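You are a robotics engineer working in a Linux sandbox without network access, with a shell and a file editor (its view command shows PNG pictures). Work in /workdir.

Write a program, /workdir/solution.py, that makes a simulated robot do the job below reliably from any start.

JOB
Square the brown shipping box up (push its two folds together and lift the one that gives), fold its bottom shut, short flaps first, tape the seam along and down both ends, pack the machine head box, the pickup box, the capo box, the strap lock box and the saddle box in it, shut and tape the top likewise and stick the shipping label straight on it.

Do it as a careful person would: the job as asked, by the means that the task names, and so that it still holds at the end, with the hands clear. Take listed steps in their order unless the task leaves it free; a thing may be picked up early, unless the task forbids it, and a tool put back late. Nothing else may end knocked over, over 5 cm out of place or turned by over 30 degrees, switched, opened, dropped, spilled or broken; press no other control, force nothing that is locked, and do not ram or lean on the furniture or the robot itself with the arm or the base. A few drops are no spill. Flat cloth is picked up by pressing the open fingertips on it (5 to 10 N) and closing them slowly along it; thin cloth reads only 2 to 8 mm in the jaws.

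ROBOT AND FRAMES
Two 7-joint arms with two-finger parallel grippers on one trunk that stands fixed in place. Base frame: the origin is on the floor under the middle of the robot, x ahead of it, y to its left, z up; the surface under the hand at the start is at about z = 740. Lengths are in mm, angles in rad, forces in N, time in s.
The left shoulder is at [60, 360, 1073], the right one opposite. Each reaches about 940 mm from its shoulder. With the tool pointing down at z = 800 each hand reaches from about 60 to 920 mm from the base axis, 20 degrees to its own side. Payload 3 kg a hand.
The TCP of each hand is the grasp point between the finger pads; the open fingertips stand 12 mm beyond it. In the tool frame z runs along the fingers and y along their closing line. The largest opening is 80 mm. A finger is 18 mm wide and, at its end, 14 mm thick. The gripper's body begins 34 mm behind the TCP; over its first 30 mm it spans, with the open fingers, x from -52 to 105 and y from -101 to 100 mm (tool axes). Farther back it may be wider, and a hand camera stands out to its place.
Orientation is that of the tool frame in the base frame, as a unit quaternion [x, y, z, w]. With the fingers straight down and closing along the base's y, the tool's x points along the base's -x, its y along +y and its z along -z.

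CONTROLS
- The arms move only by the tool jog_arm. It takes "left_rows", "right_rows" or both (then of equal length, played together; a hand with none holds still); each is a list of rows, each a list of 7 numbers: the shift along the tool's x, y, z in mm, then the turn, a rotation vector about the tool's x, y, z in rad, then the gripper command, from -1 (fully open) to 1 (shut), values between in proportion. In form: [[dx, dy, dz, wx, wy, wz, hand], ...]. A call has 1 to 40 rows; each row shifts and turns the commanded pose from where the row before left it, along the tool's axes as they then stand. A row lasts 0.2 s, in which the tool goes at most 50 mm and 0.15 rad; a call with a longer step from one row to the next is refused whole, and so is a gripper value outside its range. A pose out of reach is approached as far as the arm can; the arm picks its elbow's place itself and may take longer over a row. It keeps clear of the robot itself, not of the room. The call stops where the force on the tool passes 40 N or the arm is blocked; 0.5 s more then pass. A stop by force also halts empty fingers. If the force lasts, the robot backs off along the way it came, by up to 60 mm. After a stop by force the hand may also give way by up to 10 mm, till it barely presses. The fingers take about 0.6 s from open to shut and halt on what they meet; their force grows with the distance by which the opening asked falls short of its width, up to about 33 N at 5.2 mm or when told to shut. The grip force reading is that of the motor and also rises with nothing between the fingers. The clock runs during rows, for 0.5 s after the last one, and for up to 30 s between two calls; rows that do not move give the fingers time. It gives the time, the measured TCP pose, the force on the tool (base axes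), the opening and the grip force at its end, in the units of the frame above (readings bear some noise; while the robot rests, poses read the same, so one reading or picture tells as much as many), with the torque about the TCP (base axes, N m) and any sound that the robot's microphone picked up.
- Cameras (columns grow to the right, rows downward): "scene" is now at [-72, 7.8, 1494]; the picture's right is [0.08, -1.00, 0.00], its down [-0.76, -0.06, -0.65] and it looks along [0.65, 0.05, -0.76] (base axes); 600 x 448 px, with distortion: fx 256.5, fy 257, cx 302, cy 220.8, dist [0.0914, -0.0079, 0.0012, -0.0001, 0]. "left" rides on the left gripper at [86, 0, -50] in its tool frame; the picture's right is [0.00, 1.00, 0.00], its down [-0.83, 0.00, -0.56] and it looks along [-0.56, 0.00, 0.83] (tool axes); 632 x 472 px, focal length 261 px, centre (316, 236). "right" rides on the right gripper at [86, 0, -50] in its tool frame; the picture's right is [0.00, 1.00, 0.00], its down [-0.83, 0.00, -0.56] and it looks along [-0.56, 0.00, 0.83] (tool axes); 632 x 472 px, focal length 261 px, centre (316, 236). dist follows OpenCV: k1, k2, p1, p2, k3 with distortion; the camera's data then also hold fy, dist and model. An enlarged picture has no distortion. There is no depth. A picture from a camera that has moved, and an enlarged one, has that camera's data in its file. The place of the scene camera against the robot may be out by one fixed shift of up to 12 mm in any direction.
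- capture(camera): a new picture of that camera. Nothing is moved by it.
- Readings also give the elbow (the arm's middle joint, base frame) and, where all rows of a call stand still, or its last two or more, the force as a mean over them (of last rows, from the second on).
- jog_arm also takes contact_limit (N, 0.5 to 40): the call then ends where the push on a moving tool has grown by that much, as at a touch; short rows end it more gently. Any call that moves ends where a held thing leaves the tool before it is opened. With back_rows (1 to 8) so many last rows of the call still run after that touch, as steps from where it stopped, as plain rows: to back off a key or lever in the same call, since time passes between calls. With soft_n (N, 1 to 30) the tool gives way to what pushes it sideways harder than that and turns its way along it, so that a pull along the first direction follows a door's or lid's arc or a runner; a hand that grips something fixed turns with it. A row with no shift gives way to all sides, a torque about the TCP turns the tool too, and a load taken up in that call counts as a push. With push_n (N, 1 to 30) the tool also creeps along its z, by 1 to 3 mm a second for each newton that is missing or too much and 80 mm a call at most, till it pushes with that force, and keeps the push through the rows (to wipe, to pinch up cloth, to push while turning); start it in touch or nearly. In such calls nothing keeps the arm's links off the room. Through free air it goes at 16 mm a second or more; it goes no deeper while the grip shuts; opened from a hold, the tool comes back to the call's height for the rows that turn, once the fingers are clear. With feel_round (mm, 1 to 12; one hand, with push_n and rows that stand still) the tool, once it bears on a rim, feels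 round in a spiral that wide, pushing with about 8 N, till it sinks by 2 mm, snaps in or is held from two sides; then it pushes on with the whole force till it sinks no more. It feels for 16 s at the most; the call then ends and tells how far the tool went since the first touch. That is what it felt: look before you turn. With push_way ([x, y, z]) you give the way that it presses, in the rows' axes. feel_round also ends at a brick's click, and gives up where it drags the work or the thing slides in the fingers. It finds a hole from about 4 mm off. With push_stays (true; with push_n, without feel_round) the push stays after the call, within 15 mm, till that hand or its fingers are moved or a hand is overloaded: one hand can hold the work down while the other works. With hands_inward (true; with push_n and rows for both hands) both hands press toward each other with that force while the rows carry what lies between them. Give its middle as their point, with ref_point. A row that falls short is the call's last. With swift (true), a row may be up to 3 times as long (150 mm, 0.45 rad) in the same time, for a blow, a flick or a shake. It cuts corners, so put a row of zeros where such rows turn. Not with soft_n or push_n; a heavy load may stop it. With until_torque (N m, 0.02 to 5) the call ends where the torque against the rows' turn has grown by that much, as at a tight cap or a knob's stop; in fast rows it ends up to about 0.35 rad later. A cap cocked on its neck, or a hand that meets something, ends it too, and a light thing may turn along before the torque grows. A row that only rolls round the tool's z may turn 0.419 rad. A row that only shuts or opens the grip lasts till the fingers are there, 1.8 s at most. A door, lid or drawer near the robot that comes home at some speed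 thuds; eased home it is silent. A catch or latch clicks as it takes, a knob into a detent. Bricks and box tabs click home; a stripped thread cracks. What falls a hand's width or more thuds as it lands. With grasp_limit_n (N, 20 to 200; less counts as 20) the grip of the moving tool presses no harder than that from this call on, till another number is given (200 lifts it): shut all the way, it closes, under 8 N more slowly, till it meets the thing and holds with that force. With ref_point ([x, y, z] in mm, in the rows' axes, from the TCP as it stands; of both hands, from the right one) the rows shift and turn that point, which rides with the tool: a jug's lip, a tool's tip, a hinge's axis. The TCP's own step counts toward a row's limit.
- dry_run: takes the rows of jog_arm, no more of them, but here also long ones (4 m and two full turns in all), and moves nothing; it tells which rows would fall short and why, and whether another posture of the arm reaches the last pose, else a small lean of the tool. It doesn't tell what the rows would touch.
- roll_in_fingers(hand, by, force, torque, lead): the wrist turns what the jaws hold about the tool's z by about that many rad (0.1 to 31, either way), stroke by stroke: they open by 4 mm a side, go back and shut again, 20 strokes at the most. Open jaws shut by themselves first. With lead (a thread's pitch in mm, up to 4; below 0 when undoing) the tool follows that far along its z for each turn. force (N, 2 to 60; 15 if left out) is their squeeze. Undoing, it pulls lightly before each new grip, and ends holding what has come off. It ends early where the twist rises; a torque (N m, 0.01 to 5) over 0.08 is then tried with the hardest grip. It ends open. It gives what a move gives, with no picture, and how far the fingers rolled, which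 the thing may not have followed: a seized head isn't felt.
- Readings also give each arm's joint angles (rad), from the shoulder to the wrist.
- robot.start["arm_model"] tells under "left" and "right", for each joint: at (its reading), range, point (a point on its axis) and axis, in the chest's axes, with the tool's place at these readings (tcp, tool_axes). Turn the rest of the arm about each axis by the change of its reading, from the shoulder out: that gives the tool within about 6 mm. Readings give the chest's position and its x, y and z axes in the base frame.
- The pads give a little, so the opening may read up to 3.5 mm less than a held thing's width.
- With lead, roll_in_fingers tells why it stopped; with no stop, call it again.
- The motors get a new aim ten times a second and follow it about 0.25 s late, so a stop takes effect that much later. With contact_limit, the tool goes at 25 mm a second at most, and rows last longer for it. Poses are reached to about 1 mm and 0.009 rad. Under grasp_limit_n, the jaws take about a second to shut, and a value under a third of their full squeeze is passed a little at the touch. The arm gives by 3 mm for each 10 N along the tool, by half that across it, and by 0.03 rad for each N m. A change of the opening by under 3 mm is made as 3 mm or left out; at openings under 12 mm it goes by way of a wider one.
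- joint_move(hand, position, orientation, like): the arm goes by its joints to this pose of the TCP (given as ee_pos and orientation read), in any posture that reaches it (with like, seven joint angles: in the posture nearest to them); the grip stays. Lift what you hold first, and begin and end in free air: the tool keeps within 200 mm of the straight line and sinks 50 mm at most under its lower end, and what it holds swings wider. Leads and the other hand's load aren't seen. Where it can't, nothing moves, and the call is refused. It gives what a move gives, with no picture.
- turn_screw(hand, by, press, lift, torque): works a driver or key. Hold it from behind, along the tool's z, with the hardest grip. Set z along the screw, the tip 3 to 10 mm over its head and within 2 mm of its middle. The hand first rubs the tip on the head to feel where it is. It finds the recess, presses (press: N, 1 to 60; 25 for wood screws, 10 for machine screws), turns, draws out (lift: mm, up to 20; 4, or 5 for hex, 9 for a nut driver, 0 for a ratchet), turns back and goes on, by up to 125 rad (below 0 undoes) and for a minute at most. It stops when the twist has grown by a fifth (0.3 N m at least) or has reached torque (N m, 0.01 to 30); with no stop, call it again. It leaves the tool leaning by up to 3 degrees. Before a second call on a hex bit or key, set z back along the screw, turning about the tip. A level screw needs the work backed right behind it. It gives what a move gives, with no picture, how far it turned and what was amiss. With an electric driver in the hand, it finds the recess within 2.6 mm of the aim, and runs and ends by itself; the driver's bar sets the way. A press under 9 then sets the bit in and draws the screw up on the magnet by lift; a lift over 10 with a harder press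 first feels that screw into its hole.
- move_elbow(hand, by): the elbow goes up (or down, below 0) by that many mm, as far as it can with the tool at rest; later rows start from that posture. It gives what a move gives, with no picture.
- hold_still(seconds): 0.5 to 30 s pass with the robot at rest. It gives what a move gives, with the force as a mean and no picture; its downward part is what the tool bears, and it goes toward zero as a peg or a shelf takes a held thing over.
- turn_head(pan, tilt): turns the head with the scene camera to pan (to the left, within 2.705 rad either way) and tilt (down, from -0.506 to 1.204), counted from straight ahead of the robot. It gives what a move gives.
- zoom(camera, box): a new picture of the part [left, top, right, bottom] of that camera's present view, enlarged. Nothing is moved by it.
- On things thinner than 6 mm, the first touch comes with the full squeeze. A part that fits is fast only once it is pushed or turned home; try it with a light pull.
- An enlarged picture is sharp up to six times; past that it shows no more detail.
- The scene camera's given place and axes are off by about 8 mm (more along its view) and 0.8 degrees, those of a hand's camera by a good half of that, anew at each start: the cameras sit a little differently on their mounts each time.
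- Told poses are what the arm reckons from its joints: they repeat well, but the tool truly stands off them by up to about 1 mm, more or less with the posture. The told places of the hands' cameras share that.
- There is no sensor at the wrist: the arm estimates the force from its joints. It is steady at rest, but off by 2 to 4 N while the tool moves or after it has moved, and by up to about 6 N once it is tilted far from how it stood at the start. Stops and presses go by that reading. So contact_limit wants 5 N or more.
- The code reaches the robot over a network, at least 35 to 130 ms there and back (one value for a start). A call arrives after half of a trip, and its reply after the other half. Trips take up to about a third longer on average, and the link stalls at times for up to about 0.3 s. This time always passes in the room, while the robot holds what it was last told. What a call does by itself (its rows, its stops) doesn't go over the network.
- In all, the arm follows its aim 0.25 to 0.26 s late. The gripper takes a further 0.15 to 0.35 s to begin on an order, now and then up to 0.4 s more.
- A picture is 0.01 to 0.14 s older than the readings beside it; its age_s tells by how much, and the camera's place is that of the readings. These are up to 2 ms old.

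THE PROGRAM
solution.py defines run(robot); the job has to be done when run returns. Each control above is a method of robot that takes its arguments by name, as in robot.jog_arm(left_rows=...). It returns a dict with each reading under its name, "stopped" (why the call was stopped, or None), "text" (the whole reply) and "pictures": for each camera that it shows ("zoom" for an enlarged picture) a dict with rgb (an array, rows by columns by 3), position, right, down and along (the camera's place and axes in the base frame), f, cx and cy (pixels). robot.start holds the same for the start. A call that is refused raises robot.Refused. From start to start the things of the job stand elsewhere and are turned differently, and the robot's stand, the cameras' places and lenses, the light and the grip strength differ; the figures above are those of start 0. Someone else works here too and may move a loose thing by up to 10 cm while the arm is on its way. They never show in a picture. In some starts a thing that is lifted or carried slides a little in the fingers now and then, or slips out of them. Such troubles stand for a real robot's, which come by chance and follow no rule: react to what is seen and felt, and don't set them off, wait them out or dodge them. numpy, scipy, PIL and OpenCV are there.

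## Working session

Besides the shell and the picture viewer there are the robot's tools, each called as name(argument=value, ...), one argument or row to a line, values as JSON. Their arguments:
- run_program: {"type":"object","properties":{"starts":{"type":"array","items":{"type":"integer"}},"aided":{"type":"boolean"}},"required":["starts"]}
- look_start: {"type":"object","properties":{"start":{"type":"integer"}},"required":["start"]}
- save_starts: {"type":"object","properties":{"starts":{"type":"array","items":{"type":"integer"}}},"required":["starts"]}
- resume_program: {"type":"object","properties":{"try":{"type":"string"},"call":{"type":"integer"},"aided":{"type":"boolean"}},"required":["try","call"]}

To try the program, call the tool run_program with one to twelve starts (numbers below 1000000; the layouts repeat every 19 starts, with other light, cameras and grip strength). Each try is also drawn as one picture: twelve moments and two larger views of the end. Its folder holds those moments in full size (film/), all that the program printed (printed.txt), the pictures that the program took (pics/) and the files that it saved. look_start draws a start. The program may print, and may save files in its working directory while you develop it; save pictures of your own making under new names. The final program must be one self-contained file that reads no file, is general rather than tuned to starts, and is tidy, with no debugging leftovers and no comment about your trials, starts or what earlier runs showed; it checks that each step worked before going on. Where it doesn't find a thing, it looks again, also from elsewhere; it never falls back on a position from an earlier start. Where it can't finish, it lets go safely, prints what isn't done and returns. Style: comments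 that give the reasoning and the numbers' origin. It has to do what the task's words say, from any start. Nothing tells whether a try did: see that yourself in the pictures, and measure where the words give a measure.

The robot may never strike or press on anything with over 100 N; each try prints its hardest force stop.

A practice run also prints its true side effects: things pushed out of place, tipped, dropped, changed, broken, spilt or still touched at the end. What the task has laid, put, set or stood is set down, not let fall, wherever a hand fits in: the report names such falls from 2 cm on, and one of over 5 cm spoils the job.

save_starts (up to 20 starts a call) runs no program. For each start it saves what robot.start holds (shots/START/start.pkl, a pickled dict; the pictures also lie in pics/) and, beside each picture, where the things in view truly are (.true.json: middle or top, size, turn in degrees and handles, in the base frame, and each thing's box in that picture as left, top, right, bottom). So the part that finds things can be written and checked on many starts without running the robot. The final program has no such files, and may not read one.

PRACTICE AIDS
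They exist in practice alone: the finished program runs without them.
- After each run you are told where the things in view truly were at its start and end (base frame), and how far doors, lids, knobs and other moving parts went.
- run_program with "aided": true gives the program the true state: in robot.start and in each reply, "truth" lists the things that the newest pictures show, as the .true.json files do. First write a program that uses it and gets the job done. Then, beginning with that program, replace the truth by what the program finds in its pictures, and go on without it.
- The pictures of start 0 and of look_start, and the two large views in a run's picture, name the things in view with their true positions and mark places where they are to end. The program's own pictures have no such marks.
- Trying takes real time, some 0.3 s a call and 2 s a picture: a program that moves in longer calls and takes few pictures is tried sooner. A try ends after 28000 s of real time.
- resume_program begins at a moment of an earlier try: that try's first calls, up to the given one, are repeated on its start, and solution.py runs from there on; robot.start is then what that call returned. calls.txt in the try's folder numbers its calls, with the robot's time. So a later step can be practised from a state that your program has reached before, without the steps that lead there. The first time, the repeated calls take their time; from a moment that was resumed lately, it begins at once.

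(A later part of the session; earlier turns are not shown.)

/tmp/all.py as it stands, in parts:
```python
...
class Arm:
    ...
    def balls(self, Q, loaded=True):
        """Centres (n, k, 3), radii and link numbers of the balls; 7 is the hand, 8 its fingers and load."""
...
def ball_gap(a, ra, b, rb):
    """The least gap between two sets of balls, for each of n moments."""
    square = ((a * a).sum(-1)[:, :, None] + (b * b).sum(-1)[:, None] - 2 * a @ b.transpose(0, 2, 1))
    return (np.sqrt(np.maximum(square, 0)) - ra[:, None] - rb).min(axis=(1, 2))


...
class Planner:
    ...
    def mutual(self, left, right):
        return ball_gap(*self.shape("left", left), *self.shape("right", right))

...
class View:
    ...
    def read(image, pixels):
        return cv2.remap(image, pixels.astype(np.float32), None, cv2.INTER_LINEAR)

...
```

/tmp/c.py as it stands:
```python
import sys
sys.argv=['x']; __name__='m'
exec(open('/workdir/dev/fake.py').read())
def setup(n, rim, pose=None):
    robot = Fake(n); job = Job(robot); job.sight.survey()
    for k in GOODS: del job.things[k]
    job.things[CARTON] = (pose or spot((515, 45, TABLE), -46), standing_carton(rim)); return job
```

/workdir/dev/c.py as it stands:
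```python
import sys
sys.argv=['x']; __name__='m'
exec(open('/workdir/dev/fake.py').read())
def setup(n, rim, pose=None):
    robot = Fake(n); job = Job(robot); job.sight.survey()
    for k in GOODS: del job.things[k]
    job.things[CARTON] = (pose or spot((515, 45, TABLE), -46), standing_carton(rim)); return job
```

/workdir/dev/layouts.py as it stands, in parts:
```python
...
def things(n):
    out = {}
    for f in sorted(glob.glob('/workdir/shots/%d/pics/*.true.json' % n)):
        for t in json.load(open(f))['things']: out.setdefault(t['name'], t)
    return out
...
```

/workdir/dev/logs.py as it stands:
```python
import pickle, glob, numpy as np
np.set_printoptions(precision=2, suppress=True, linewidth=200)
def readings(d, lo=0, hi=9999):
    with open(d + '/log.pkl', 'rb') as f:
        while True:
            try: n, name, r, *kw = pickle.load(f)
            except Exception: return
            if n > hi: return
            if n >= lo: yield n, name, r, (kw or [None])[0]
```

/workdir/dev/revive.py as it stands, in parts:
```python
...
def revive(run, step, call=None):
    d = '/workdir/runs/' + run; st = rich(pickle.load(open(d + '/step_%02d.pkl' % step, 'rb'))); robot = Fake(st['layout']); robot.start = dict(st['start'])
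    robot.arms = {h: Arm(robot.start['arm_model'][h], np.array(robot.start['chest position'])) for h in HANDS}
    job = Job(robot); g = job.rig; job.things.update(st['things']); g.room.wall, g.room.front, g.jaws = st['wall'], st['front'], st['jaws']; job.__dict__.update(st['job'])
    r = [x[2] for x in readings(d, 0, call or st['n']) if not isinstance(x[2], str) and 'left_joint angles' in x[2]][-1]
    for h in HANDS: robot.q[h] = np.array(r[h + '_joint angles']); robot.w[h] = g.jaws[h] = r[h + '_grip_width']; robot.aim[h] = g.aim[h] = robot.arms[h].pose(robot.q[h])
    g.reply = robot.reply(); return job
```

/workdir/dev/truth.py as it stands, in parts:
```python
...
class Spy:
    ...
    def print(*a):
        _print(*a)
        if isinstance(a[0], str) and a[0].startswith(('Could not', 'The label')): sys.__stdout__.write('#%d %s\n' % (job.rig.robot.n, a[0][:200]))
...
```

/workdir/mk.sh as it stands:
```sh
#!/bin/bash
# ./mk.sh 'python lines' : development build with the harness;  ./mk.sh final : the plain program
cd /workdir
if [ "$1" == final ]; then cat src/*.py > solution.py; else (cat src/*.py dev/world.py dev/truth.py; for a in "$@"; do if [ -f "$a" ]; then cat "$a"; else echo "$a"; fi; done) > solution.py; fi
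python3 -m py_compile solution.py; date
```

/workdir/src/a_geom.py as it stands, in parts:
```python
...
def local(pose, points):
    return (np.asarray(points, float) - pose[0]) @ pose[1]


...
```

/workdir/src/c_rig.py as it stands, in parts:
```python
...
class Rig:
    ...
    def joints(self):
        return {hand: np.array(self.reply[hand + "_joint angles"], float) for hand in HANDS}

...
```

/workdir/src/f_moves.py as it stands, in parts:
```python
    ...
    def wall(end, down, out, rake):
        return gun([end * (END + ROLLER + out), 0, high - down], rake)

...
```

resume_program(
  try="runs/096_start73",
  call=264,
  aided=true,
)

```text
start 73: the program ran to its end; ended at 561 s after 72 calls; force stops 0; side effects: none; picture: runs/099_start73/film.png
truly, at the start (base frame, mm): brown shipping box middle [597.0, 217.0, 742.0], turned -63.0 degrees; machine head box middle [630.0, 425.0, 759.0], turned -127.0 degrees; brown shipping box inside top [557.0, 197.0, 829.0], turned -63.0 degrees; pickup box middle [520.0, 476.0, 758.0], turned 89.0 degrees; capo box middle [788.0, 535.0, 754.0], turned 16.0 degrees; strap lock box middle [733.0, 437.0, 755.0], turned 74.0 degrees; saddle box middle [832.0, 309.0, 752.0], turned 115.0 degrees; shipping label middle [894.0, -311.0, 815.0], turned -117.0 degrees; brown shipping box back bottom flap middle [589.0, 22.0, 752.0], turned to 0.0 degrees (shut 90.0, open 0.0); brown shipping box front bottom flap middle [512.0, 175.0, 742.0], turned to 0.0 degrees (shut 90.0, open 0.0); brown shipping box left bottom flap middle [503.0, 203.0, 749.0], turned to 0.0 degrees (shut 90.0, open 0.0); brown shipping box back wall middle [674.0, 64.0, 752.0], turned to 178.0 degrees (shut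 90.0, open 0.0); brown shipping box left wall middle [583.0, 243.0, 749.0], turned to 2.0 degrees (shut 90.0, open 0.0); brown shipping box left top flap middle [664.0, 284.0, 749.0], turned to 0.0 degrees (shut 90.0, open 0.0); brown shipping box front top flap middle [681.0, 260.0, 742.0], turned to 0.0 degrees (shut 90.0, open 0.0); brown shipping box back top flap middle [758.0, 106.0, 752.0], turned to 0.0 degrees (shut 90.0, open 0.0)
truly, at the end (base frame, mm): brown shipping box middle [516.0, -7.0, 792.0], turned 124.0 degrees; machine head box middle [630.0, 425.0, 759.0], turned -127.0 degrees; brown shipping box inside top [589.0, 41.0, 748.0], turned 124.0 degrees; pickup box middle [520.0, 476.0, 758.0], turned 89.0 degrees; capo box middle [788.0, 535.0, 754.0], turned 16.0 degrees; strap lock box middle [733.0, 437.0, 755.0], turned 74.0 degrees; saddle box middle [832.0, 309.0, 752.0], turned 115.0 degrees; shipping label middle [894.0, -311.0, 815.0], turned -117.0 degrees; brown shipping box left top flap middle [653.0, -53.0, 883.0], turned to 0.4 degrees (shut 90.0, open 0.0); brown shipping box right top flap middle [522.0, 141.0, 883.0], turned to -0.2 degrees (shut 90.0, open 0.0); brown shipping box back top flap middle [658.0, 96.0, 887.0], turned to 0.4 degrees (shut 90.0, open 0.0); brown shipping box front top flap middle [516.0, -8.0, 887.0], turned to -0.3 degrees (shut 90.0, open 0.0); brown shipping box left wall middle [653.0, -53.0, 792.0], turned to 87.8 degrees (shut 90.0, open 0.0); brown shipping box right wall middle [523.0, 141.0, 792.0], turned to 87.8 degrees (shut 90.0, open 0.0); brown shipping box left bottom flap middle [627.0, -17.0, 746.0], turned to 89.9 degrees (shut 90.0, open 0.0); brown shipping box back wall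 middle [659.0, 96.0, 792.0], turned to 92.2 degrees (shut 90.0, open 0.0)
truly, parts that move: brown shipping box back bottom flap turns from 90 (shut) to 0 (open) degrees: 0 at the start, -12.7 to 90.3 on the way, 90.2 at the end; brown shipping box front bottom flap turns from 90 (shut) to 0 (open) degrees: 0 at the start, -0.1 to 90.3 on the way, 90.2 at the end; brown shipping box left bottom flap turns from 90 (shut) to 0 (open) degrees: 0 at the start, -0.3 to 90.9 on the way, 89.9 at the end; brown shipping box back wall turns from 90 (shut) to 0 (open) degrees: 178 at the start, 81.5 to 178 on the way, 92.2 at the end; brown shipping box left wall turns from 90 (shut) to 0 (open) degrees: 2 at the start, 2 to 98.5 on the way, 87.8 at the end; brown shipping box left top flap turns from 90 (shut) to 0 (open) degrees: 0 at the start, -1.6 to 0.5 on the way, 0.4 at the end; brown shipping box front top flap turns from 90 (shut) to 0 (open) degrees: 0 at the start, -0.3 to 2.2 on the way, -0.3 at the end; brown shipping box back top flap turns from 90 (shut) to 0 (open) degrees: 0 at the start, -0.7 to 2.6 on the way, 0.4 at the end
```

```bash
cd /workdir; cut -c1-220 runs/099_start73/trace.txt | sed 's/  */ /g' | head -18; cat dev/revive.py | cut -c1-240; awk '/== step 2/,/== step 3/' runs/096_start*/trace.txt | grep "look.*moved.*\] ERR" | awk '{print $(NF-2), $(NF-1)}' | tr '\n' ' '
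```

```text
resumed at clock 467.4 saved 467.2
== step 7 at call 264, clock 467, real 0: turn it over
 plan (22.832759980579198,) 0.7
 491 #284 key = self.ready({key: within(befo l F[-1.1 1.5 5.3] d[-0.1 0.2 0.1] T-0.19 w80.0 | r F[ 0. 2.1 -2.5] d[0.4 0. 0. ] T0.17 w80.0
 look #287 carton slr share 0.94 of 2213 moved [ 2.9 -3.1] -0.0 ERR [1.9 0.8] -0.1 BOX [542.0, -8.0, 877.0] y-57.0 t90 bbf:90.3 btf:2.2 fbf:90.2 lbf:90 lw:89.9 rbf:90 rw:89.9 3s
 493 #288 move(chain([over, near]), step=20) l F[-1.4 2.9 5.8] d[-0.5 -0.1 0. ] T-0.18 w80.0 | r F[ 0.8 0.9 -1.8] d[-0.1 0.8 -0.1] T0.06 w80.0
 496 #289 move(align, step=4) l F[-2.2 0.7 4.2] d[ 0. 0.2 -0.5] T-0.25 w80.0 | r F[ 2.1 0.3 -2.3] d[-0.7 0.5 -0.4] T0.20 w80.0
 look #292 carton slr share 0.75 of 1722 moved [17.3 -1.7] -0.0 ERR [-0.2 1.1] 0.1 BOX [576.0, -40.0, 877.0] y-34.0 t90 bbf:90.2 fbf:90.2 lbf:90 lw:87.7 rbf:90 6s
 502 #293 move(level, step=10) l F[-2. 2.8 3.7] d[ 1. -0.2 -0.3] T-0.41 w80.0 | r F[ 1.3 2.3 -2.5] d[ 0. -0.2 0.2] T0.29 w80.0
 503 #294 move(clamp, step=4) l F[ 4.8 12.4 2.5] d[ 3. 5.2 -0.3] T-0.34 w80.0 | r F[-5. -6.7 0. ] d[-1.5 -4.3 -0.2] T0.24 w80.0
 514 #296 move(turned, step=20, turn=0.1) l F[5.7 9.7 4.6] d[3.6 5.5 0.1] T-0.45 w80.0 | r F[-6.3 -5.1 -4.2] d[-2.5 -3. -1. ] T0.14 w80.0
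 515 #297 move(down, step=5) l F[ 5. 10.1 8.9] d[3.9 5.5 1.1] T-0.34 w80.0 | r F[-8.3 -7.2 3. ] d[-2.4 -2.9 0.8] T-0.05 w80.0
 517 #298 move(away, step=10) l F[-3. 1.8 2.5] d[ 0.9 -0. -0.5] T-0.47 w80.0 | r F[-0.4 1.5 -2.4] d[ 0.4 -0.4 -0.5] T0.10 w80.0
 look #301 carton slr share 0.77 of 3371 moved [0. 0.8] 0.9 ERR [ 0.8 -0.5] -0.9 BOX [582.0, -45.0, 792.0] y146.0 t90 bbf:90.2 fbf:90.2 lw:87.8 5s
== step 8 at call 301, clock 517, real 82: set it back in its place
 plan (1, 1) 1.5
 544 #323 key = self.ready({key: within(befo l F[0.3 0.1 1.7] d[-0.1 -0.4 -0.1] T-0.02 w49.9 | r F[ 1.2 0.1 -0.7] d[ 0.3 -0.1 0. ] T0.34 w49.9
 look #326 carton slr share 0.68 of 1545 moved [0.1 1.4] 0.6 ERR [ 0.7 -1.8] -1.5 BOX [582.0, -45.0, 792.0] y146.0 t90 lbf:89.9 lw:87.8 rw:87.8 4s
"""a Job on the kinematic fake in the state of a run: job = revive('093_start60', step, call)"""
exec(open('/workdir/dev/c.py').read()); exec(open('/workdir/dev/logs.py').read())
_src = open('/workdir/dev/truth.py').read(); exec(_src[_src.index('def rich'):_src.index('def true_carton')])
def revive(run, step, call=None):
    d = '/workdir/runs/' + run; st = rich(pickle.load(open(d + '/step_%02d.pkl' % step, 'rb'))); robot = Fake(st['layout']); robot.start = dict(st['start'])
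    robot.arms = {h: Arm(robot.start['arm_model'][h], np.array(robot.start['chest position'])) for h in HANDS}
    job = Job(robot); g = job.rig; job.things.update(st['things']); g.room.wall, g.room.front, g.jaws = st['wall'], st['front'], st['jaws']; job.__dict__.update(st['job'])
    r = [x[2] for x in readings(d, 0, call or st['n']) if not isinstance(x[2], str) and 'left_joint angles' in x[2]][-1]
    for h in HANDS: robot.q[h] = np.array(r[h + '_joint angles']); robot.w[h] = g.jaws[h] = r[h + '_grip_width']; robot.aim[h] = g.aim[h] = robot.arms[h].pose(robot.q[h])
    g.reply = robot.reply(); return job
lw:30.2 rw:30.2 lw:30.1 rw:30.1 lw:30.6 rw:30.6 lw:29.4 rw:29.4 lw:29.7 rw:29.7 lw:30 rw:30 lw:13 rw:13 lw:30.3 rw:30.3 lw:31.6 rw:31.6 
```

```bash
cd /workdir && grep -l "leant" runs/09[2-9]*/trace.txt; grep -h "leant" runs/09[2-9]*/trace.txt | cut -c1-120; cat > /tmp/a.py <<'E'
exec(open('/workdir/dev/revive.py').read())
np.set_printoptions(precision=2, suppress=True)
for call in (101,102,103,104):
    job = revive('096_start73', 2, call); g = job.rig; q = g.joints()
    c, r, link = g.planner.arms['left'].balls(q['left'][None])
    print(call, q['left'], 'mutual %.0f' % g.planner.mutual(q['left'][None], q['right'][None])[0])
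    for name in ['wall'] + list(job.things):
        gaps = ((c - g.room.wall[0]) @ g.room.wall[1] - r)[0] if name == 'wall' else np.minimum.reduce([s.gaps(local(job.things[name][0], c[0])) for s in job.things[name][1]]) - r
        m = (link >= 2) & (link < 7); k = np.flatnonzero(m)[gaps[m].argmin()]
        if gaps[k] < 60: print('    ', name, '%.0f' % gaps[k], 'link', link[k], c[0, k])
    a, b = np.isin(link, [4,5,6]), np.isin(link, [0,1,2]); print('     own %.0f' % ball_gap(c[:, a], r[a], c[:, b], r[b])[0])
E
python3 /tmp/a.py
```

```text
runs/092_start74/trace.txt
runs/092_start75/trace.txt
runs/096_start73/trace.txt
   NOTE #393 jog_arm ['the left forearm leant on something, up to 7 N']
   NOTE #228 jog_arm ['the left forearm leant on something, up to 24 N']
   NOTE #229 joint_move ['the left forearm leant on something, up to 24 N']
   NOTE #292 jog_arm ['the left forearm leant on something, up to 31 N', 'stopped in row 3 (left hand): the arm was bloc
   NOTE #363 jog_arm ['the left forearm leant on something, up to 26 N']
   NOTE #364 joint_move ['the left forearm leant on something, up to 25 N']
   NOTE #103 jog_arm ['the left forearm leant on something, up to 7 N']
101 [-0.03  0.51  0.12  2.39  0.18  0.2  -1.21] mutual 226
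     own 74
102 [-0.07  0.51  0.16  2.39  0.2   0.19 -1.23] mutual 82
     own 74
103 [-0.03  0.52  0.13  2.38  0.18  0.19 -1.21] mutual 39
     own 74
104 [-0.03  0.18  0.12  2.44  0.15  0.47 -1.15] mutual 215
     own 74
```

```bash
cd /workdir
./mk.sh && timeout 500 python3 dev/smoke.py 6 2>&1 | tail -4
```

```text
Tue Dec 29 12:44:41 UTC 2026
smoke ended
```

run_program(
  starts=[84,85,86,88,89,90,82,91],
  aided=true,
)

```text
start 84: the program ran to its end; ended at 1165 s after 709 calls; force stops 0; side effects: none; picture: runs/100_start84/film.png
truly, at the start (base frame, mm): brown shipping box middle [435.0, 171.0, 742.0], turned -90.0 degrees; machine head box middle [410.0, 380.0, 759.0], turned -86.0 degrees; brown shipping box inside top [390.0, 171.0, 829.0], turned -90.0 degrees; pickup box middle [304.0, 435.0, 758.0], turned 163.0 degrees; capo box middle [490.0, 375.0, 754.0], turned -92.0 degrees; strap lock box middle [706.0, 172.0, 755.0], turned -102.0 degrees; saddle box middle [669.0, 288.0, 752.0], turned 158.0 degrees; shipping label middle [580.0, -380.0, 815.0], turned -90.0 degrees; brown shipping box back top flap middle [529.0, -1.0, 752.0], turned to 0.0 degrees (shut 90.0, open 0.0); brown shipping box back wall middle [435.0, -1.0, 752.0], turned to 178.0 degrees (shut 90.0, open 0.0); brown shipping box front top flap middle [529.0, 171.0, 742.0], turned to 0.0 degrees (shut 90.0, open 0.0); brown shipping box left top flap middle [525.0, 200.0, 749.0], turned to 0.0 degrees (shut 90.0, open 0.0); red tape gun middle [449.0, -216.0, 769.0], turned 2.0 degrees; brown shipping box back bottom flap middle [341.0, -1.0, 752.0], turned to 0.0 degrees (shut 90.0, open 0.0); brown shipping box left wall middle [435.0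, 200.0, 749.0], turned to 2.0 degrees (shut 90.0, open 0.0); brown shipping box left bottom flap middle [345.0, 200.0, 749.0], turned to 0.0 degrees (shut 90.0, open 0.0)
truly, at the end (base frame, mm): brown shipping box middle [452.0, -14.0, 792.0], turned 135.0 degrees; machine head box middle [462.0, 112.0, 766.0], turned -128.0 degrees; brown shipping box inside top [515.0, 47.0, 748.0], turned 135.0 degrees; pickup box middle [594.0, -1.0, 765.0], turned 45.0 degrees; capo box middle [506.0, 40.0, 757.0], turned 44.0 degrees; strap lock box middle [507.0, 37.0, 786.0], turned 45.0 degrees; saddle box middle [507.0, 38.0, 814.0], turned -135.0 degrees; shipping label middle [495.0, 28.0, 845.0], turned 45.0 degrees; brown shipping box right top flap middle [463.0, 99.0, 839.0], turned to 89.9 degrees (shut 90.0, open 0.0)
truly, parts that move: brown shipping box back top flap turns from 90 (shut) to 0 (open) degrees: 0 at the start, 0 to 90.3 on the way, 90.2 at the end; brown shipping box back wall turns from 90 (shut) to 0 (open) degrees: 178 at the start, 82.6 to 178 on the way, 90.1 at the end; brown shipping box front top flap turns from 90 (shut) to 0 (open) degrees: 0 at the start, -0.6 to 90.3 on the way, 90.2 at the end; brown shipping box left top flap turns from 90 (shut) to 0 (open) degrees: 0 at the start, -1.3 to 90 on the way, 89.9 at the end; brown shipping box back bottom flap turns from 90 (shut) to 0 (open) degrees: 0 at the start, -9.6 to 90.3 on the way, 90 at the end; brown shipping box left wall turns from 90 (shut) to 0 (open) degrees: 2 at the start, 2 to 97.4 on the way, 89.9 at the end; brown shipping box left bottom flap turns from 90 (shut) to 0 (open) degrees: 0 at the start, 0 to 91.1 on the way, 89.7 at the end; brown shipping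 box front bottom flap turns from 90 (shut) to 0 (open) degrees: 0 at the start, 0 to 90.3 on the way, 90 at the end
survey benc 652 43 -0.1 (0.97) cart [ 0.3 -0.5] 0.2 (1.00) leaf 775 130 -90.3 (0.97) tape [-0.6 -1.7] 0.1 (0.92) labe [ 1.3 -1.9] 0.3 (0.89) mach [-0.6 -1. ] -0.1 (0.88) pick [-1.6 -0.1] -0.9 (0.84) capo [-0.4 -0.7] -0.1 (0.80) stra [-0.3 -0.3] 0.3 (0.95) sadd [-1.   0.2] 0.0 (0.87)
#474 Could not pack the saddle box: stopped in row 3 (left hand): the held thing left the tool; the commanded pose is now the measured one.

start 85: the program ran to its end; ended at 1168 s after 684 calls; force stops 0; side effects: none; picture: runs/100_start85/film.png
truly, at the start (base frame, mm): brown shipping box middle [412.0, 186.0, 742.0], turned -80.0 degrees; machine head box middle [425.0, 393.0, 759.0], turned 63.0 degrees; brown shipping box inside top [368.0, 178.0, 829.0], turned -80.0 degrees; pickup box middle [297.0, 440.0, 758.0], turned -85.0 degrees; capo box middle [703.0, 165.0, 754.0], turned 151.0 degrees; strap lock box middle [638.0, 311.0, 755.0], turned -166.0 degrees; saddle box middle [647.0, 50.0, 752.0], turned -29.0 degrees; shipping label middle [691.0, -357.0, 815.0], turned -65.0 degrees; brown shipping box back wall middle [443.0, 17.0, 752.0], turned to 178.0 degrees (shut 90.0, open 0.0); brown shipping box back top flap middle [536.0, 34.0, 752.0], turned to 0.0 degrees (shut 90.0, open 0.0); brown shipping box back bottom flap middle [350.0, 0.0, 752.0], turned to 0.0 degrees (shut 90.0, open 0.0); red tape gun middle [441.0, -238.0, 769.0], turned 17.0 degrees; brown shipping box left wall middle [407.0, 215.0, 749.0], turned to 2.0 degrees (shut 90.0, open 0.0); brown shipping box left top flap middle [496.0, 231.0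, 749.0], turned to 0.0 degrees (shut 90.0, open 0.0); brown shipping box front top flap middle [505.0, 203.0, 742.0], turned to 0.0 degrees (shut 90.0, open 0.0); brown shipping box left bottom flap middle [318.0, 199.0, 749.0], turned to 0.0 degrees (shut 90.0, open 0.0)
truly, at the end (base frame, mm): brown shipping box middle [445.0, -15.0, 792.0], turned 134.0 degrees; machine head box middle [440.0, 99.0, 766.0], turned -141.0 degrees; brown shipping box inside top [508.0, 46.0, 748.0], turned 134.0 degrees; pickup box middle [551.0, -34.0, 765.0], turned 43.0 degrees; capo box middle [497.0, 40.0, 757.0], turned 44.0 degrees; strap lock box middle [499.0, 38.0, 786.0], turned 44.0 degrees; saddle box middle [499.0, 37.0, 814.0], turned 44.0 degrees; shipping label middle [491.0, 23.0, 845.0], turned 44.0 degrees; brown shipping box right top flap middle [457.0, 99.0, 839.0], turned to 89.9 degrees (shut 90.0, open 0.0)
truly, parts that move: brown shipping box back wall turns from 90 (shut) to 0 (open) degrees: 178 at the start, 82.2 to 178 on the way, 90.2 at the end; brown shipping box back top flap turns from 90 (shut) to 0 (open) degrees: 0 at the start, 0 to 90.3 on the way, 90.2 at the end; brown shipping box back bottom flap turns from 90 (shut) to 0 (open) degrees: 0 at the start, -9.3 to 90.3 on the way, 90 at the end; brown shipping box left wall turns from 90 (shut) to 0 (open) degrees: 2 at the start, 2 to 97.8 on the way, 89.8 at the end; brown shipping box left top flap turns from 90 (shut) to 0 (open) degrees: 0 at the start, -0.7 to 90 on the way, 89.9 at the end; brown shipping box front top flap turns from 90 (shut) to 0 (open) degrees: 0 at the start, -0.9 to 90.3 on the way, 90.2 at the end; brown shipping box left bottom flap turns from 90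 (shut) to 0 (open) degrees: 0 at the start, 0 to 91.2 on the way, 89.7 at the end; brown shipping box front bottom flap turns from 90 (shut) to 0 (open) degrees: 0 at the start, -0.1 to 90.3 on the way, 90 at the end
survey benc 651 43 -0.2 (0.93) cart [ 1.3 -0.3] -0.1 (1.00) leaf 806 196 -85.0 (0.97) tape [ 0.2 -2.2] 0.4 (0.91) labe [ 1.2 -2.2] 0.8 (0.89) mach [-0.1 -0.1] 0.7 (0.72) pick [ 0.5 -0.2] 0.3 (0.64) capo [0.6 0.3] 0.1 (0.89) stra [0.2 0.2] 0.0 (0.91) sadd [1.5 0.6] -0.4 (0.78)
#48 Could not make room: the saddle box is not in the fingers.

start 86: the program ran to its end; ended at 1161 s after 723 calls; force stops 0; side effects: none; picture: runs/100_start86/film.png
truly, at the start (base frame, mm): brown shipping box middle [535.0, 171.0, 742.0], turned -90.0 degrees; machine head box middle [733.0, 194.0, 759.0], turned -51.0 degrees; brown shipping box inside top [490.0, 171.0, 829.0], turned -90.0 degrees; pickup box middle [531.0, 372.0, 758.0], turned -179.0 degrees; capo box middle [585.0, 459.0, 754.0], turned 119.0 degrees; strap lock box middle [734.0, 356.0, 755.0], turned -129.0 degrees; saddle box middle [720.0, 15.0, 752.0], turned 67.0 degrees; shipping label middle [680.0, -380.0, 815.0], turned -90.0 degrees; brown shipping box back bottom flap middle [441.0, -1.0, 752.0], turned to 0.0 degrees (shut 90.0, open 0.0); brown shipping box back wall middle [535.0, -1.0, 752.0], turned to 178.0 degrees (shut 90.0, open 0.0); brown shipping box back top flap middle [629.0, -1.0, 752.0], turned to 0.0 degrees (shut 90.0, open 0.0); red tape gun middle [548.0, -216.0, 769.0], turned 2.0 degrees; brown shipping box front bottom flap middle [441.0, 171.0, 742.0], turned to 0.0 degrees (shut 90.0, open 0.0); brown shipping box left bottom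 flap middle [445.0, 200.0, 749.0], turned to 0.0 degrees (shut 90.0, open 0.0); brown shipping box left wall middle [535.0, 200.0, 749.0], turned to 2.0 degrees (shut 90.0, open 0.0); brown shipping box front top flap middle [629.0, 171.0, 742.0], turned to 0.0 degrees (shut 90.0, open 0.0)
truly, at the end (base frame, mm): brown shipping box middle [451.0, -13.0, 792.0], turned 134.0 degrees; machine head box middle [462.0, 114.0, 766.0], turned -129.0 degrees; brown shipping box inside top [514.0, 48.0, 748.0], turned 134.0 degrees; pickup box middle [592.0, 0.0, 765.0], turned -136.0 degrees; capo box middle [519.0, 57.0, 757.0], turned 45.0 degrees; strap lock box middle [505.0, 39.0, 786.0], turned 44.0 degrees; saddle box middle [505.0, 39.0, 814.0], turned -135.0 degrees; shipping label middle [496.0, 25.0, 845.0], turned 45.0 degrees; brown shipping box right top flap middle [463.0, 101.0, 839.0], turned to 89.9 degrees (shut 90.0, open 0.0)
truly, parts that move: brown shipping box back bottom flap turns from 90 (shut) to 0 (open) degrees: 0 at the start, -9.4 to 90.3 on the way, 90 at the end; brown shipping box back wall turns from 90 (shut) to 0 (open) degrees: 178 at the start, 84.1 to 178 on the way, 90.2 at the end; brown shipping box back top flap turns from 90 (shut) to 0 (open) degrees: 0 at the start, -0.4 to 90.3 on the way, 90.2 at the end; brown shipping box front bottom flap turns from 90 (shut) to 0 (open) degrees: 0 at the start, -0.9 to 90.3 on the way, 90 at the end; brown shipping box left bottom flap turns from 90 (shut) to 0 (open) degrees: 0 at the start, -0.5 to 90.4 on the way, 89.7 at the end; brown shipping box left wall turns from 90 (shut) to 0 (open) degrees: 2 at the start, 2 to 95.9 on the way, 89.8 at the end; brown shipping box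 front top flap turns from 90 (shut) to 0 (open) degrees: 0 at the start, -0.2 to 90.3 on the way, 90.2 at the end; brown shipping box left top flap turns from 90 (shut) to 0 (open) degrees: 0 at the start, -2.9 to 90 on the way, 89.9 at the end
survey benc 752 42 0.1 (0.96) cart [-1.  0.] -0.1 (1.00) leaf 875 129 -89.9 (0.98) tape [-0.7 -0.6] -0.2 (0.92) labe [-0.4 -0.8] -0.0 (0.90) mach [-0.2  1.4] -0.3 (0.88) pick [-1.1 -2.3] -0.3 (0.75) capo [-1.5  2. ] -0.4 (0.88) stra [-1.6  0.1] 0.4 (0.82) sadd [-0.7  0.2] -0.2 (0.86)
#174 Could not tape its bottom: stopped in row 7 (right hand): the held thing left the tool; the commanded pose is now the measured one.
#400 Could not pack the pickup box: stopped (left hand): the held thing left the tool; the commanded pose is now the measured one.

start 88: the program ran to its end; ended at 455 s after 215 calls; force stops 0; side effects: none; picture: runs/100_start88/film.png
truly, at the start (base frame, mm): brown shipping box middle [372.0, 176.0, 742.0], turned -91.0 degrees; machine head box middle [415.0, 397.0, 759.0], turned -90.0 degrees; brown shipping box inside top [328.0, 177.0, 829.0], turned -91.0 degrees; pickup box middle [321.0, 425.0, 758.0], turned 25.0 degrees; capo box middle [485.0, 365.0, 754.0], turned 77.0 degrees; strap lock box middle [664.0, 444.0, 755.0], turned 171.0 degrees; saddle box middle [632.0, 67.0, 752.0], turned 167.0 degrees; shipping label middle [584.0, -415.0, 815.0], turned -74.0 degrees; shipping box leaflet middle [875.0, 124.0, 873.0], turned -75.0 degrees; brown shipping box back top flap middle [463.0, 2.0, 752.0], turned to 0.0 degrees (shut 90.0, open 0.0); brown shipping box front top flap middle [466.0, 174.0, 742.0], turned to 0.0 degrees (shut 90.0, open 0.0); brown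 shipping box left top flap middle [463.0, 203.0, 749.0], turned to 0.0 degrees (shut 90.0, open 0.0); red tape gun middle [428.0, -192.0, 769.0], turned -3.0 degrees; brown shipping box left wall middle [373.0, 205.0, 749.0], turned to 2.0 degrees (shut 90.0, open 0.0); brown shipping box back wall middle [369.0, 4.0, 752.0], turned to 178.0 degrees (shut 90.0, open 0.0); brown shipping box left bottom flap middle [282.0, 207.0, 749.0], turned to 0.0 degrees (shut 90.0, open 0.0)
truly, at the end (base frame, mm): brown shipping box middle [338.0, 171.0, 742.0], turned -96.0 degrees; machine head box middle [415.0, 397.0, 759.0], turned -90.0 degrees; brown shipping box inside top [294.0, 176.0, 829.0], turned -96.0 degrees; pickup box middle [321.0, 425.0, 758.0], turned 25.0 degrees; capo box middle [485.0, 365.0, 754.0], turned 77.0 degrees; strap lock box middle [664.0, 444.0, 755.0], turned 171.0 degrees; saddle box middle [622.0, 340.0, 752.0], turned -180.0 degrees; shipping label middle [584.0, -415.0, 815.0], turned -74.0 degrees; brown shipping box left bottom flap middle [253.0, 218.0, 779.0], turned to -0.0 degrees (shut 90.0, open 0.0); brown shipping box left wall middle [342.0, 208.0, 779.0], turned to 23.1 degrees (shut 90.0, open 0.0); brown shipping box left top flap middle [432.0, 198.0, 779.0], turned to -0.0 degrees (shut 90.0, open 0.0)
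truly, parts that move: brown shipping box back top flap turns from 90 (shut) to 0 (open) degrees: 0 at the start, 0 to 0 on the way, 0 at the end; brown shipping box front top flap turns from 90 (shut) to 0 (open) degrees: 0 at the start, 0 to 0.2 on the way, 0.2 at the end; brown shipping box left top flap turns from 90 (shut) to 0 (open) degrees: 0 at the start, 0 to 0 on the way, -0 at the end; brown shipping box left wall turns from 90 (shut) to 0 (open) degrees: 2 at the start, 2 to 97.9 on the way, 23.1 at the end; brown shipping box back wall turns from 90 (shut) to 0 (open) degrees: 178 at the start, 82.1 to 178 on the way, 156.9 at the end; brown shipping box left bottom flap turns from 90 (shut) to 0 (open) degrees: 0 at the start, 0 to 0 on the way, -0 at the end; brown shipping box front bottom flap turns from 90 (shut) to 0 (open) degrees: 0 at the start, 0 to 1 on the way, 1 at the end; brown shipping box back bottom flap turns from 90 (shut) to 0 (open) degrees: 0 at the start, 0 to 1.4 on the way, 1.2 at the end
survey benc 651 42 0.0 (0.95) cart [-1.2  1. ] 0.0 (1.00) leaf 781 99 -75.4 (0.97) tape [ 0.3 -0.4] -0.2 (0.90) labe [ 1.2 -1.5] 0.4 (0.80) mach [-2.   1.9] 0.2 (0.77) pick [-1.7 -2.1] 0.2 (0.63) capo [-1.7  1.1] 0.4 (0.82) stra [-1.3 -1.5] -0.2 (0.92) sadd [2. 1.] 0.2 (0.88)
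#77 Could not open the flat carton: stopped in row 8 (left hand): the arm was blocked (forearm on something outside); the commanded pose is now the measured one.
#170 Could not open the flat carton: the carton does not stay in its place.
#187 Could not open the flat carton: stopped in row 1 (right hand): the force on the tool changed by as much as was asked; the commanded pose now lies on the row's line, as far along as the tool got.
#209 Could not open the flat carton: stopped in row 1 (right hand): the force on the tool changed by as much as was asked; the commanded pose now lies on the row's line, as far along as the tool got.
FAILED step 2

start 89: the program ran to its end; ended at 789 s after 472 calls; force stops 0; side effects: none; picture: runs/100_start89/film.png
truly, at the start (base frame, mm): brown shipping box middle [497.0, 162.0, 742.0], turned -94.0 degrees; machine head box middle [616.0, 475.0, 759.0], turned 23.0 degrees; brown shipping box inside top [453.0, 166.0, 829.0], turned -94.0 degrees; pickup box middle [463.0, 466.0, 758.0], turned -49.0 degrees; capo box middle [633.0, 337.0, 754.0], turned 42.0 degrees; strap lock box middle [793.0, 187.0, 755.0], turned -173.0 degrees; saddle box middle [739.0, 86.0, 752.0], turned 167.0 degrees; shipping label middle [584.0, -392.0, 815.0], turned -126.0 degrees; brown shipping box back top flap middle [578.0, -16.0, 752.0], turned to 0.0 degrees (shut 90.0, open 0.0); brown shipping box back wall middle [484.0, -9.0, 752.0], turned to 178.0 degrees (shut 90.0, open 0.0); red tape gun middle [565.0, -198.0, 769.0], turned 4.0 degrees; brown shipping box left bottom flap middle [409.0, 198.0, 749.0], turned to 0.0 degrees (shut 90.0, open 0.0); brown shipping box front top flap middle [591.0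, 155.0, 742.0], turned to 0.0 degrees (shut 90.0, open 0.0); brown shipping box left top flap middle [589.0, 185.0, 749.0], turned to 0.0 degrees (shut 90.0, open 0.0); brown shipping box left wall middle [499.0, 191.0, 749.0], turned to 2.0 degrees (shut 90.0, open 0.0); brown shipping box front bottom flap middle [403.0, 169.0, 742.0], turned to 0.0 degrees (shut 90.0, open 0.0)
truly, at the end (base frame, mm): brown shipping box middle [430.0, 20.0, 877.0], turned -44.0 degrees; machine head box middle [616.0, 475.0, 759.0], turned 23.0 degrees; brown shipping box inside top [491.0, 83.0, 922.0], turned -44.0 degrees; pickup box middle [463.0, 466.0, 758.0], turned -49.0 degrees; capo box middle [633.0, 337.0, 754.0], turned 42.0 degrees; strap lock box middle [793.0, 187.0, 755.0], turned -173.0 degrees; saddle box middle [739.0, 86.0, 752.0], turned 167.0 degrees; shipping label middle [584.0, -392.0, 815.0], turned -126.0 degrees; brown shipping box left bottom flap middle [435.0, 135.0, 948.0], turned to 57.8 degrees (shut 90.0, open 0.0); brown shipping box left wall middle [410.0, 162.0, 877.0], turned to 87.6 degrees (shut 90.0, open 0.0); brown shipping box back bottom flap middle [558.0, 141.0, 972.0], turned to -1.4 degrees (shut 90.0, open 0.0); brown shipping box front bottom flap middle [430.0, 20.0, 972.0], turned to 0.4 degrees (shut 90.0, open 0.0); brown shipping box left top flap middle [410.0, 163.0, 787.0], turned to -0.9 degrees (shut 90.0, open 0.0); brown shipping box back wall middle [557.0, 141.0, 877.0], turned to 92.4 degrees (shut 90.0, open 0.0)
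truly, parts that move: brown shipping box back top flap turns from 90 (shut) to 0 (open) degrees: 0 at the start, 0 to 1.7 on the way, 1.7 at the end; brown shipping box back wall turns from 90 (shut) to 0 (open) degrees: 178 at the start, 82.6 to 178 on the way, 92.4 at the end; brown shipping box left bottom flap turns from 90 (shut) to 0 (open) degrees: 0 at the start, 0 to 90 on the way, 57.8 at the end; brown shipping box front top flap turns from 90 (shut) to 0 (open) degrees: 0 at the start, -0.3 to 2.1 on the way, -0.3 at the end; brown shipping box left top flap turns from 90 (shut) to 0 (open) degrees: 0 at the start, -0.9 to 0 on the way, -0.9 at the end; brown shipping box left wall turns from 90 (shut) to 0 (open) degrees: 2 at the start, 2 to 97.4 on the way, 87.6 at the end; brown shipping box front bottom flap turns from 90 (shut) to 0 (open) degrees: 0 at the start, -4.2 to 3.5 on the way, 0.4 at the end; brown shipping box back bottom flap turns from 90 (shut) to 0 (open) degrees: 0 at the start, -10 to 0.5 on the way, -1.4 at the end
survey benc 751 42 0.1 (0.94) cart [-0.7  1.5] 0.3 (0.99) leaf 916 230 -86.8 (0.99) tape [ 0.2 -0.6] -0.1 (0.90) labe [ 1.4 -0.4] 0.0 (0.88) mach [-2.5 -1.2] -0.3 (0.62) pick [-0.2  2.7] -0.6 (0.80) capo [-1.7 -0.1] 0.1 (0.70) stra [-2.3  0. ] -0.6 (0.93) sadd [2.1 1.2] -1.0 (0.73)
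#133 Could not fold its bottom shut: the long flap is not in the fingers.
#253 Could not fold its bottom shut: the carton does not stay in its place.
#360 Could not fold its bottom shut: the carton does not stay in its place.
#468 Could not fold its bottom shut: the carton does not stay in its place.
FAILED step 5

start 90: the program ran to its end; ended at 987 s after 646 calls; force stops 0; side effects: none; picture: runs/100_start90/film.png
truly, at the start (base frame, mm): brown shipping box middle [535.0, 171.0, 742.0], turned -90.0 degrees; machine head box middle [510.0, 380.0, 759.0], turned -86.0 degrees; brown shipping box inside top [490.0, 171.0, 829.0], turned -90.0 degrees; pickup box middle [425.0, 375.0, 758.0], turned -89.0 degrees; capo box middle [780.0, 333.0, 754.0], turned -160.0 degrees; strap lock box middle [599.0, 457.0, 755.0], turned -52.0 degrees; saddle box middle [812.0, 98.0, 752.0], turned 102.0 degrees; shipping label middle [680.0, -380.0, 815.0], turned -90.0 degrees; brown shipping box back top flap middle [629.0, -1.0, 752.0], turned to 0.0 degrees (shut 90.0, open 0.0); brown shipping box back wall middle [535.0, -1.0, 752.0], turned to 178.0 degrees (shut 90.0, open 0.0); brown shipping box left bottom flap middle [445.0, 200.0, 749.0], turned to 0.0 degrees (shut 90.0, open 0.0); red tape gun middle [548.0, -216.0, 769.0], turned 2.0 degrees; brown shipping box left wall middle [535.0, 200.0, 749.0], turned to 2.0 degrees (shut 90.0, open 0.0); brown shipping box front bottom flap middle [441.0, 171.0, 742.0], turned to 0.0 degrees (shut 90.0, open 0.0); brown shipping box front top flap middle [629.0, 171.0, 742.0], turned to 0.0 degrees (shut 90.0, open 0.0); brown shipping box back bottom flap middle [441.0, -1.0,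 752.0], turned to 0.0 degrees (shut 90.0, open 0.0)
truly, at the end (base frame, mm): brown shipping box middle [454.0, -18.0, 792.0], turned 134.0 degrees; machine head box middle [467.0, 118.0, 766.0], turned 43.0 degrees; brown shipping box inside top [516.0, 43.0, 748.0], turned 134.0 degrees; pickup box middle [558.0, -34.0, 765.0], turned 43.0 degrees; capo box middle [508.0, 37.0, 757.0], turned 44.0 degrees; strap lock box middle [508.0, 34.0, 786.0], turned -136.0 degrees; saddle box middle [508.0, 35.0, 814.0], turned -136.0 degrees; shipping label middle [498.0, 20.0, 845.0], turned 44.0 degrees; brown shipping box right top flap middle [465.0, 96.0, 839.0], turned to 89.9 degrees (shut 90.0, open 0.0)
truly, parts that move: brown shipping box back top flap turns from 90 (shut) to 0 (open) degrees: 0 at the start, 0 to 90.3 on the way, 90.2 at the end; brown shipping box back wall turns from 90 (shut) to 0 (open) degrees: 178 at the start, 83.5 to 178 on the way, 90.2 at the end; brown shipping box left bottom flap turns from 90 (shut) to 0 (open) degrees: 0 at the start, 0 to 90.6 on the way, 89.7 at the end; brown shipping box left wall turns from 90 (shut) to 0 (open) degrees: 2 at the start, 2 to 96.5 on the way, 89.8 at the end; brown shipping box front bottom flap turns from 90 (shut) to 0 (open) degrees: 0 at the start, 0 to 90.3 on the way, 90 at the end; brown shipping box front top flap turns from 90 (shut) to 0 (open) degrees: 0 at the start, -0.9 to 90.3 on the way, 90.2 at the end; brown shipping box back bottom flap turns from 90 (shut) to 0 (open) degrees: 0 at the start, -9.2 to 90.3 on the way, 90 at the end; brown shipping box left top flap turns from 90 (shut) to 0 (open) degrees: 0 at the start, -0.9 to 90 on the way, 89.9 at the end
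survey benc 752 42 -0.2 (0.97) cart [0.1 0. ] 0.2 (1.00) leaf 875 129 -90.3 (0.98) tape [ 1.1 -1.6] 0.1 (0.92) labe [ 2.3 -1.2] 0.3 (0.89) mach [-0.8 -0.6] 0.3 (0.87) pick [-0.3 -1.6] 0.7 (0.76) capo [ 0.3 -1.4] -0.2 (0.97) stra [2.  0.5] 1.3 (0.96) sadd [-0.6  1. ] 0.8 (0.84)
#430 Could not pack the saddle box: the saddle box is not in the fingers.

start 82: the program ran to its end; ended at 1027 s after 666 calls; force stops 0; side effects: none; picture: runs/100_start82/film.png
truly, at the start (base frame, mm): brown shipping box middle [535.0, 171.0, 742.0], turned -90.0 degrees; machine head box middle [726.0, 376.0, 759.0], turned -90.0 degrees; brown shipping box inside top [490.0, 171.0, 829.0], turned -90.0 degrees; pickup box middle [411.0, 440.0, 758.0], turned -83.0 degrees; capo box middle [594.0, 447.0, 754.0], turned -87.0 degrees; strap lock box middle [798.0, 248.0, 755.0], turned -62.0 degrees; saddle box middle [821.0, 36.0, 752.0], turned -68.0 degrees; shipping label middle [680.0, -380.0, 815.0], turned -90.0 degrees; red tape gun middle [548.0, -216.0, 769.0], turned 2.0 degrees; brown shipping box back top flap middle [629.0, -1.0, 752.0], turned to 0.0 degrees (shut 90.0, open 0.0); brown shipping box back wall middle [535.0, -1.0, 752.0], turned to 178.0 degrees (shut 90.0, open 0.0); brown shipping box left wall middle [535.0, 200.0, 749.0], turned to 2.0 degrees (shut 90.0, open 0.0); brown shipping box left top flap middle [626.0, 200.0, 749.0], turned to 0.0 degrees (shut 90.0, open 0.0); brown shipping box left bottom flap middle [445.0, 200.0, 749.0], turned to 0.0 degrees (shut 90.0, open 0.0); brown shipping box front top flap middle [629.0, 171.0, 742.0], turned to 0.0 degrees (shut 90.0, open 0.0); label feeder middle [706.0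, -380.0, 777.0], turned -90.0 degrees
truly, at the end (base frame, mm): brown shipping box middle [455.0, -20.0, 792.0], turned 134.0 degrees; machine head box middle [441.0, 92.0, 766.0], turned 44.0 degrees; pickup box middle [592.0, -2.0, 765.0], turned -136.0 degrees; capo box middle [511.0, 36.0, 757.0], turned 47.0 degrees; strap lock box middle [531.0, 37.0, 786.0], turned -123.0 degrees; saddle box middle [459.0, 37.0, 771.0], turned 47.0 degrees; shipping label middle [495.0, 22.0, 845.0], turned 44.0 degrees
truly, parts that move: brown shipping box back top flap turns from 90 (shut) to 0 (open) degrees: 0 at the start, 0 to 90.3 on the way, 90.2 at the end; brown shipping box back wall turns from 90 (shut) to 0 (open) degrees: 178 at the start, 83 to 178 on the way, 90.4 at the end; brown shipping box left wall turns from 90 (shut) to 0 (open) degrees: 2 at the start, 2 to 97 on the way, 89.6 at the end; brown shipping box left top flap turns from 90 (shut) to 0 (open) degrees: 0 at the start, -0.8 to 90 on the way, 89.9 at the end; brown shipping box left bottom flap turns from 90 (shut) to 0 (open) degrees: 0 at the start, 0 to 90.3 on the way, 89.7 at the end; brown shipping box front top flap turns from 90 (shut) to 0 (open) degrees: 0 at the start, -0.5 to 90.3 on the way, 90.2 at the end; brown shipping box back bottom flap turns from 90 (shut) to 0 (open) degrees: 0 at the start, -9.1 to 90.3 on the way, 90 at the end; brown shipping box front bottom flap turns from 90 (shut) to 0 (open) degrees: 0 at the start, 0 to 90.3 on the way, 90 at the end
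survey benc 752 43 0.1 (0.96) cart [-0.3 -0.1] -0.1 (0.99) leaf 876 130 -89.9 (0.97) tape [-1.8 -1.4] -0.2 (0.88) labe [-0.7 -1.7] 0.0 (0.93) mach [-0.4  1.4] -0.1 (0.78) pick [ -1.3 -25.7] 0.1 (0.29) capo [-1.2  1.6] -0.5 (0.85) stra [-0.4 -0.7] 0.3 (0.88) sadd [  0.1 -27.8] 0.5 (0.35)
#454 Could not pack the saddle box: stopped in row 3 (left hand): the held thing left the tool; the commanded pose is now the measured one.

start 91: the program ran to its end; ended at 1034 s after 613 calls; force stops 0; side effects: none; picture: runs/100_start91/film.png
truly, at the start (base frame, mm): brown shipping box middle [466.0, 166.0, 742.0], turned -93.0 degrees; machine head box middle [476.0, 438.0, 759.0], turned -77.0 degrees; brown shipping box inside top [421.0, 168.0, 829.0], turned -93.0 degrees; pickup box middle [371.0, 366.0, 758.0], turned -82.0 degrees; capo box middle [643.0, 395.0, 754.0], turned 56.0 degrees; strap lock box middle [677.0, 274.0, 755.0], turned -104.0 degrees; saddle box middle [728.0, 151.0, 752.0], turned -87.0 degrees; shipping label middle [764.0, -323.0, 815.0], turned -73.0 degrees; brown shipping box back top flap middle [552.0, -11.0, 752.0], turned to 0.0 degrees (shut 90.0, open 0.0); brown shipping box back wall middle [458.0, -6.0, 752.0], turned to 178.0 degrees (shut 90.0, open 0.0); red tape gun middle [531.0, -198.0, 769.0], turned 11.0 degrees; brown shipping box front top flap middle [560.0, 161.0, 742.0], turned to 0.0 degrees (shut 90.0, open 0.0); brown shipping box back bottom flap middle [363.0, -2.0, 752.0], turned to 0.0 degrees (shut 90.0, open 0.0); brown shipping box left top flap middle [558.0, 190.0, 749.0], turned to 0.0 degrees (shut 90.0, open 0.0); brown shipping box left wall middle [467.0, 195.0,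 749.0], turned to 2.0 degrees (shut 90.0, open 0.0); brown shipping box front bottom flap middle [372.0, 170.0, 742.0], turned to 0.0 degrees (shut 90.0, open 0.0)
truly, at the end (base frame, mm): brown shipping box middle [456.0, -25.0, 792.0], turned 132.0 degrees; machine head box middle [469.0, 109.0, 766.0], turned -136.0 degrees; brown shipping box inside top [521.0, 33.0, 748.0], turned 132.0 degrees; pickup box middle [592.0, -14.0, 765.0], turned -139.0 degrees; capo box middle [506.0, 25.0, 757.0], turned -138.0 degrees; strap lock box middle [508.0, 24.0, 786.0], turned 42.0 degrees; saddle box middle [510.0, 25.0, 814.0], turned -138.0 degrees; shipping label middle [502.0, 13.0, 845.0], turned 42.0 degrees
truly, parts that move: brown shipping box back top flap turns from 90 (shut) to 0 (open) degrees: 0 at the start, -0.3 to 90.3 on the way, 90.2 at the end; brown shipping box back wall turns from 90 (shut) to 0 (open) degrees: 178 at the start, 82.9 to 178 on the way, 91.2 at the end; brown shipping box front top flap turns from 90 (shut) to 0 (open) degrees: 0 at the start, -0.6 to 90.3 on the way, 90.2 at the end; brown shipping box back bottom flap turns from 90 (shut) to 0 (open) degrees: 0 at the start, -9.4 to 90.3 on the way, 90 at the end; brown shipping box left top flap turns from 90 (shut) to 0 (open) degrees: 0 at the start, -1.2 to 90 on the way, 89.9 at the end; brown shipping box left wall turns from 90 (shut) to 0 (open) degrees: 2 at the start, 2 to 97.2 on the way, 88.8 at the end; brown shipping box front bottom flap turns from 90 (shut) to 0 (open) degrees: 0 at the start, -0.2 to 90.3 on the way, 90 at the end; brown shipping box left bottom flap turns from 90 (shut) to 0 (open) degrees: 0 at the start, 0 to 90.6 on the way, 89.7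 at the end
survey benc 703 43 0.2 (0.91) cart [-0.6 -1.2] -0.5 (1.00) leaf 848 143 -88.5 (0.99) tape [-2.6 -1.1] -0.5 (0.92) labe [-2.5 -1.2] -0.0 (0.91) mach [-1.8  1.8] -0.3 (0.83) pick [-1.5  0.6] -0.8 (0.75) capo [-0.5 -0.1] -0.4 (0.70) stra [0.1 0.8] -0.0 (0.71) sadd [ 0.5 -0.1] 0.3 (0.80)
```

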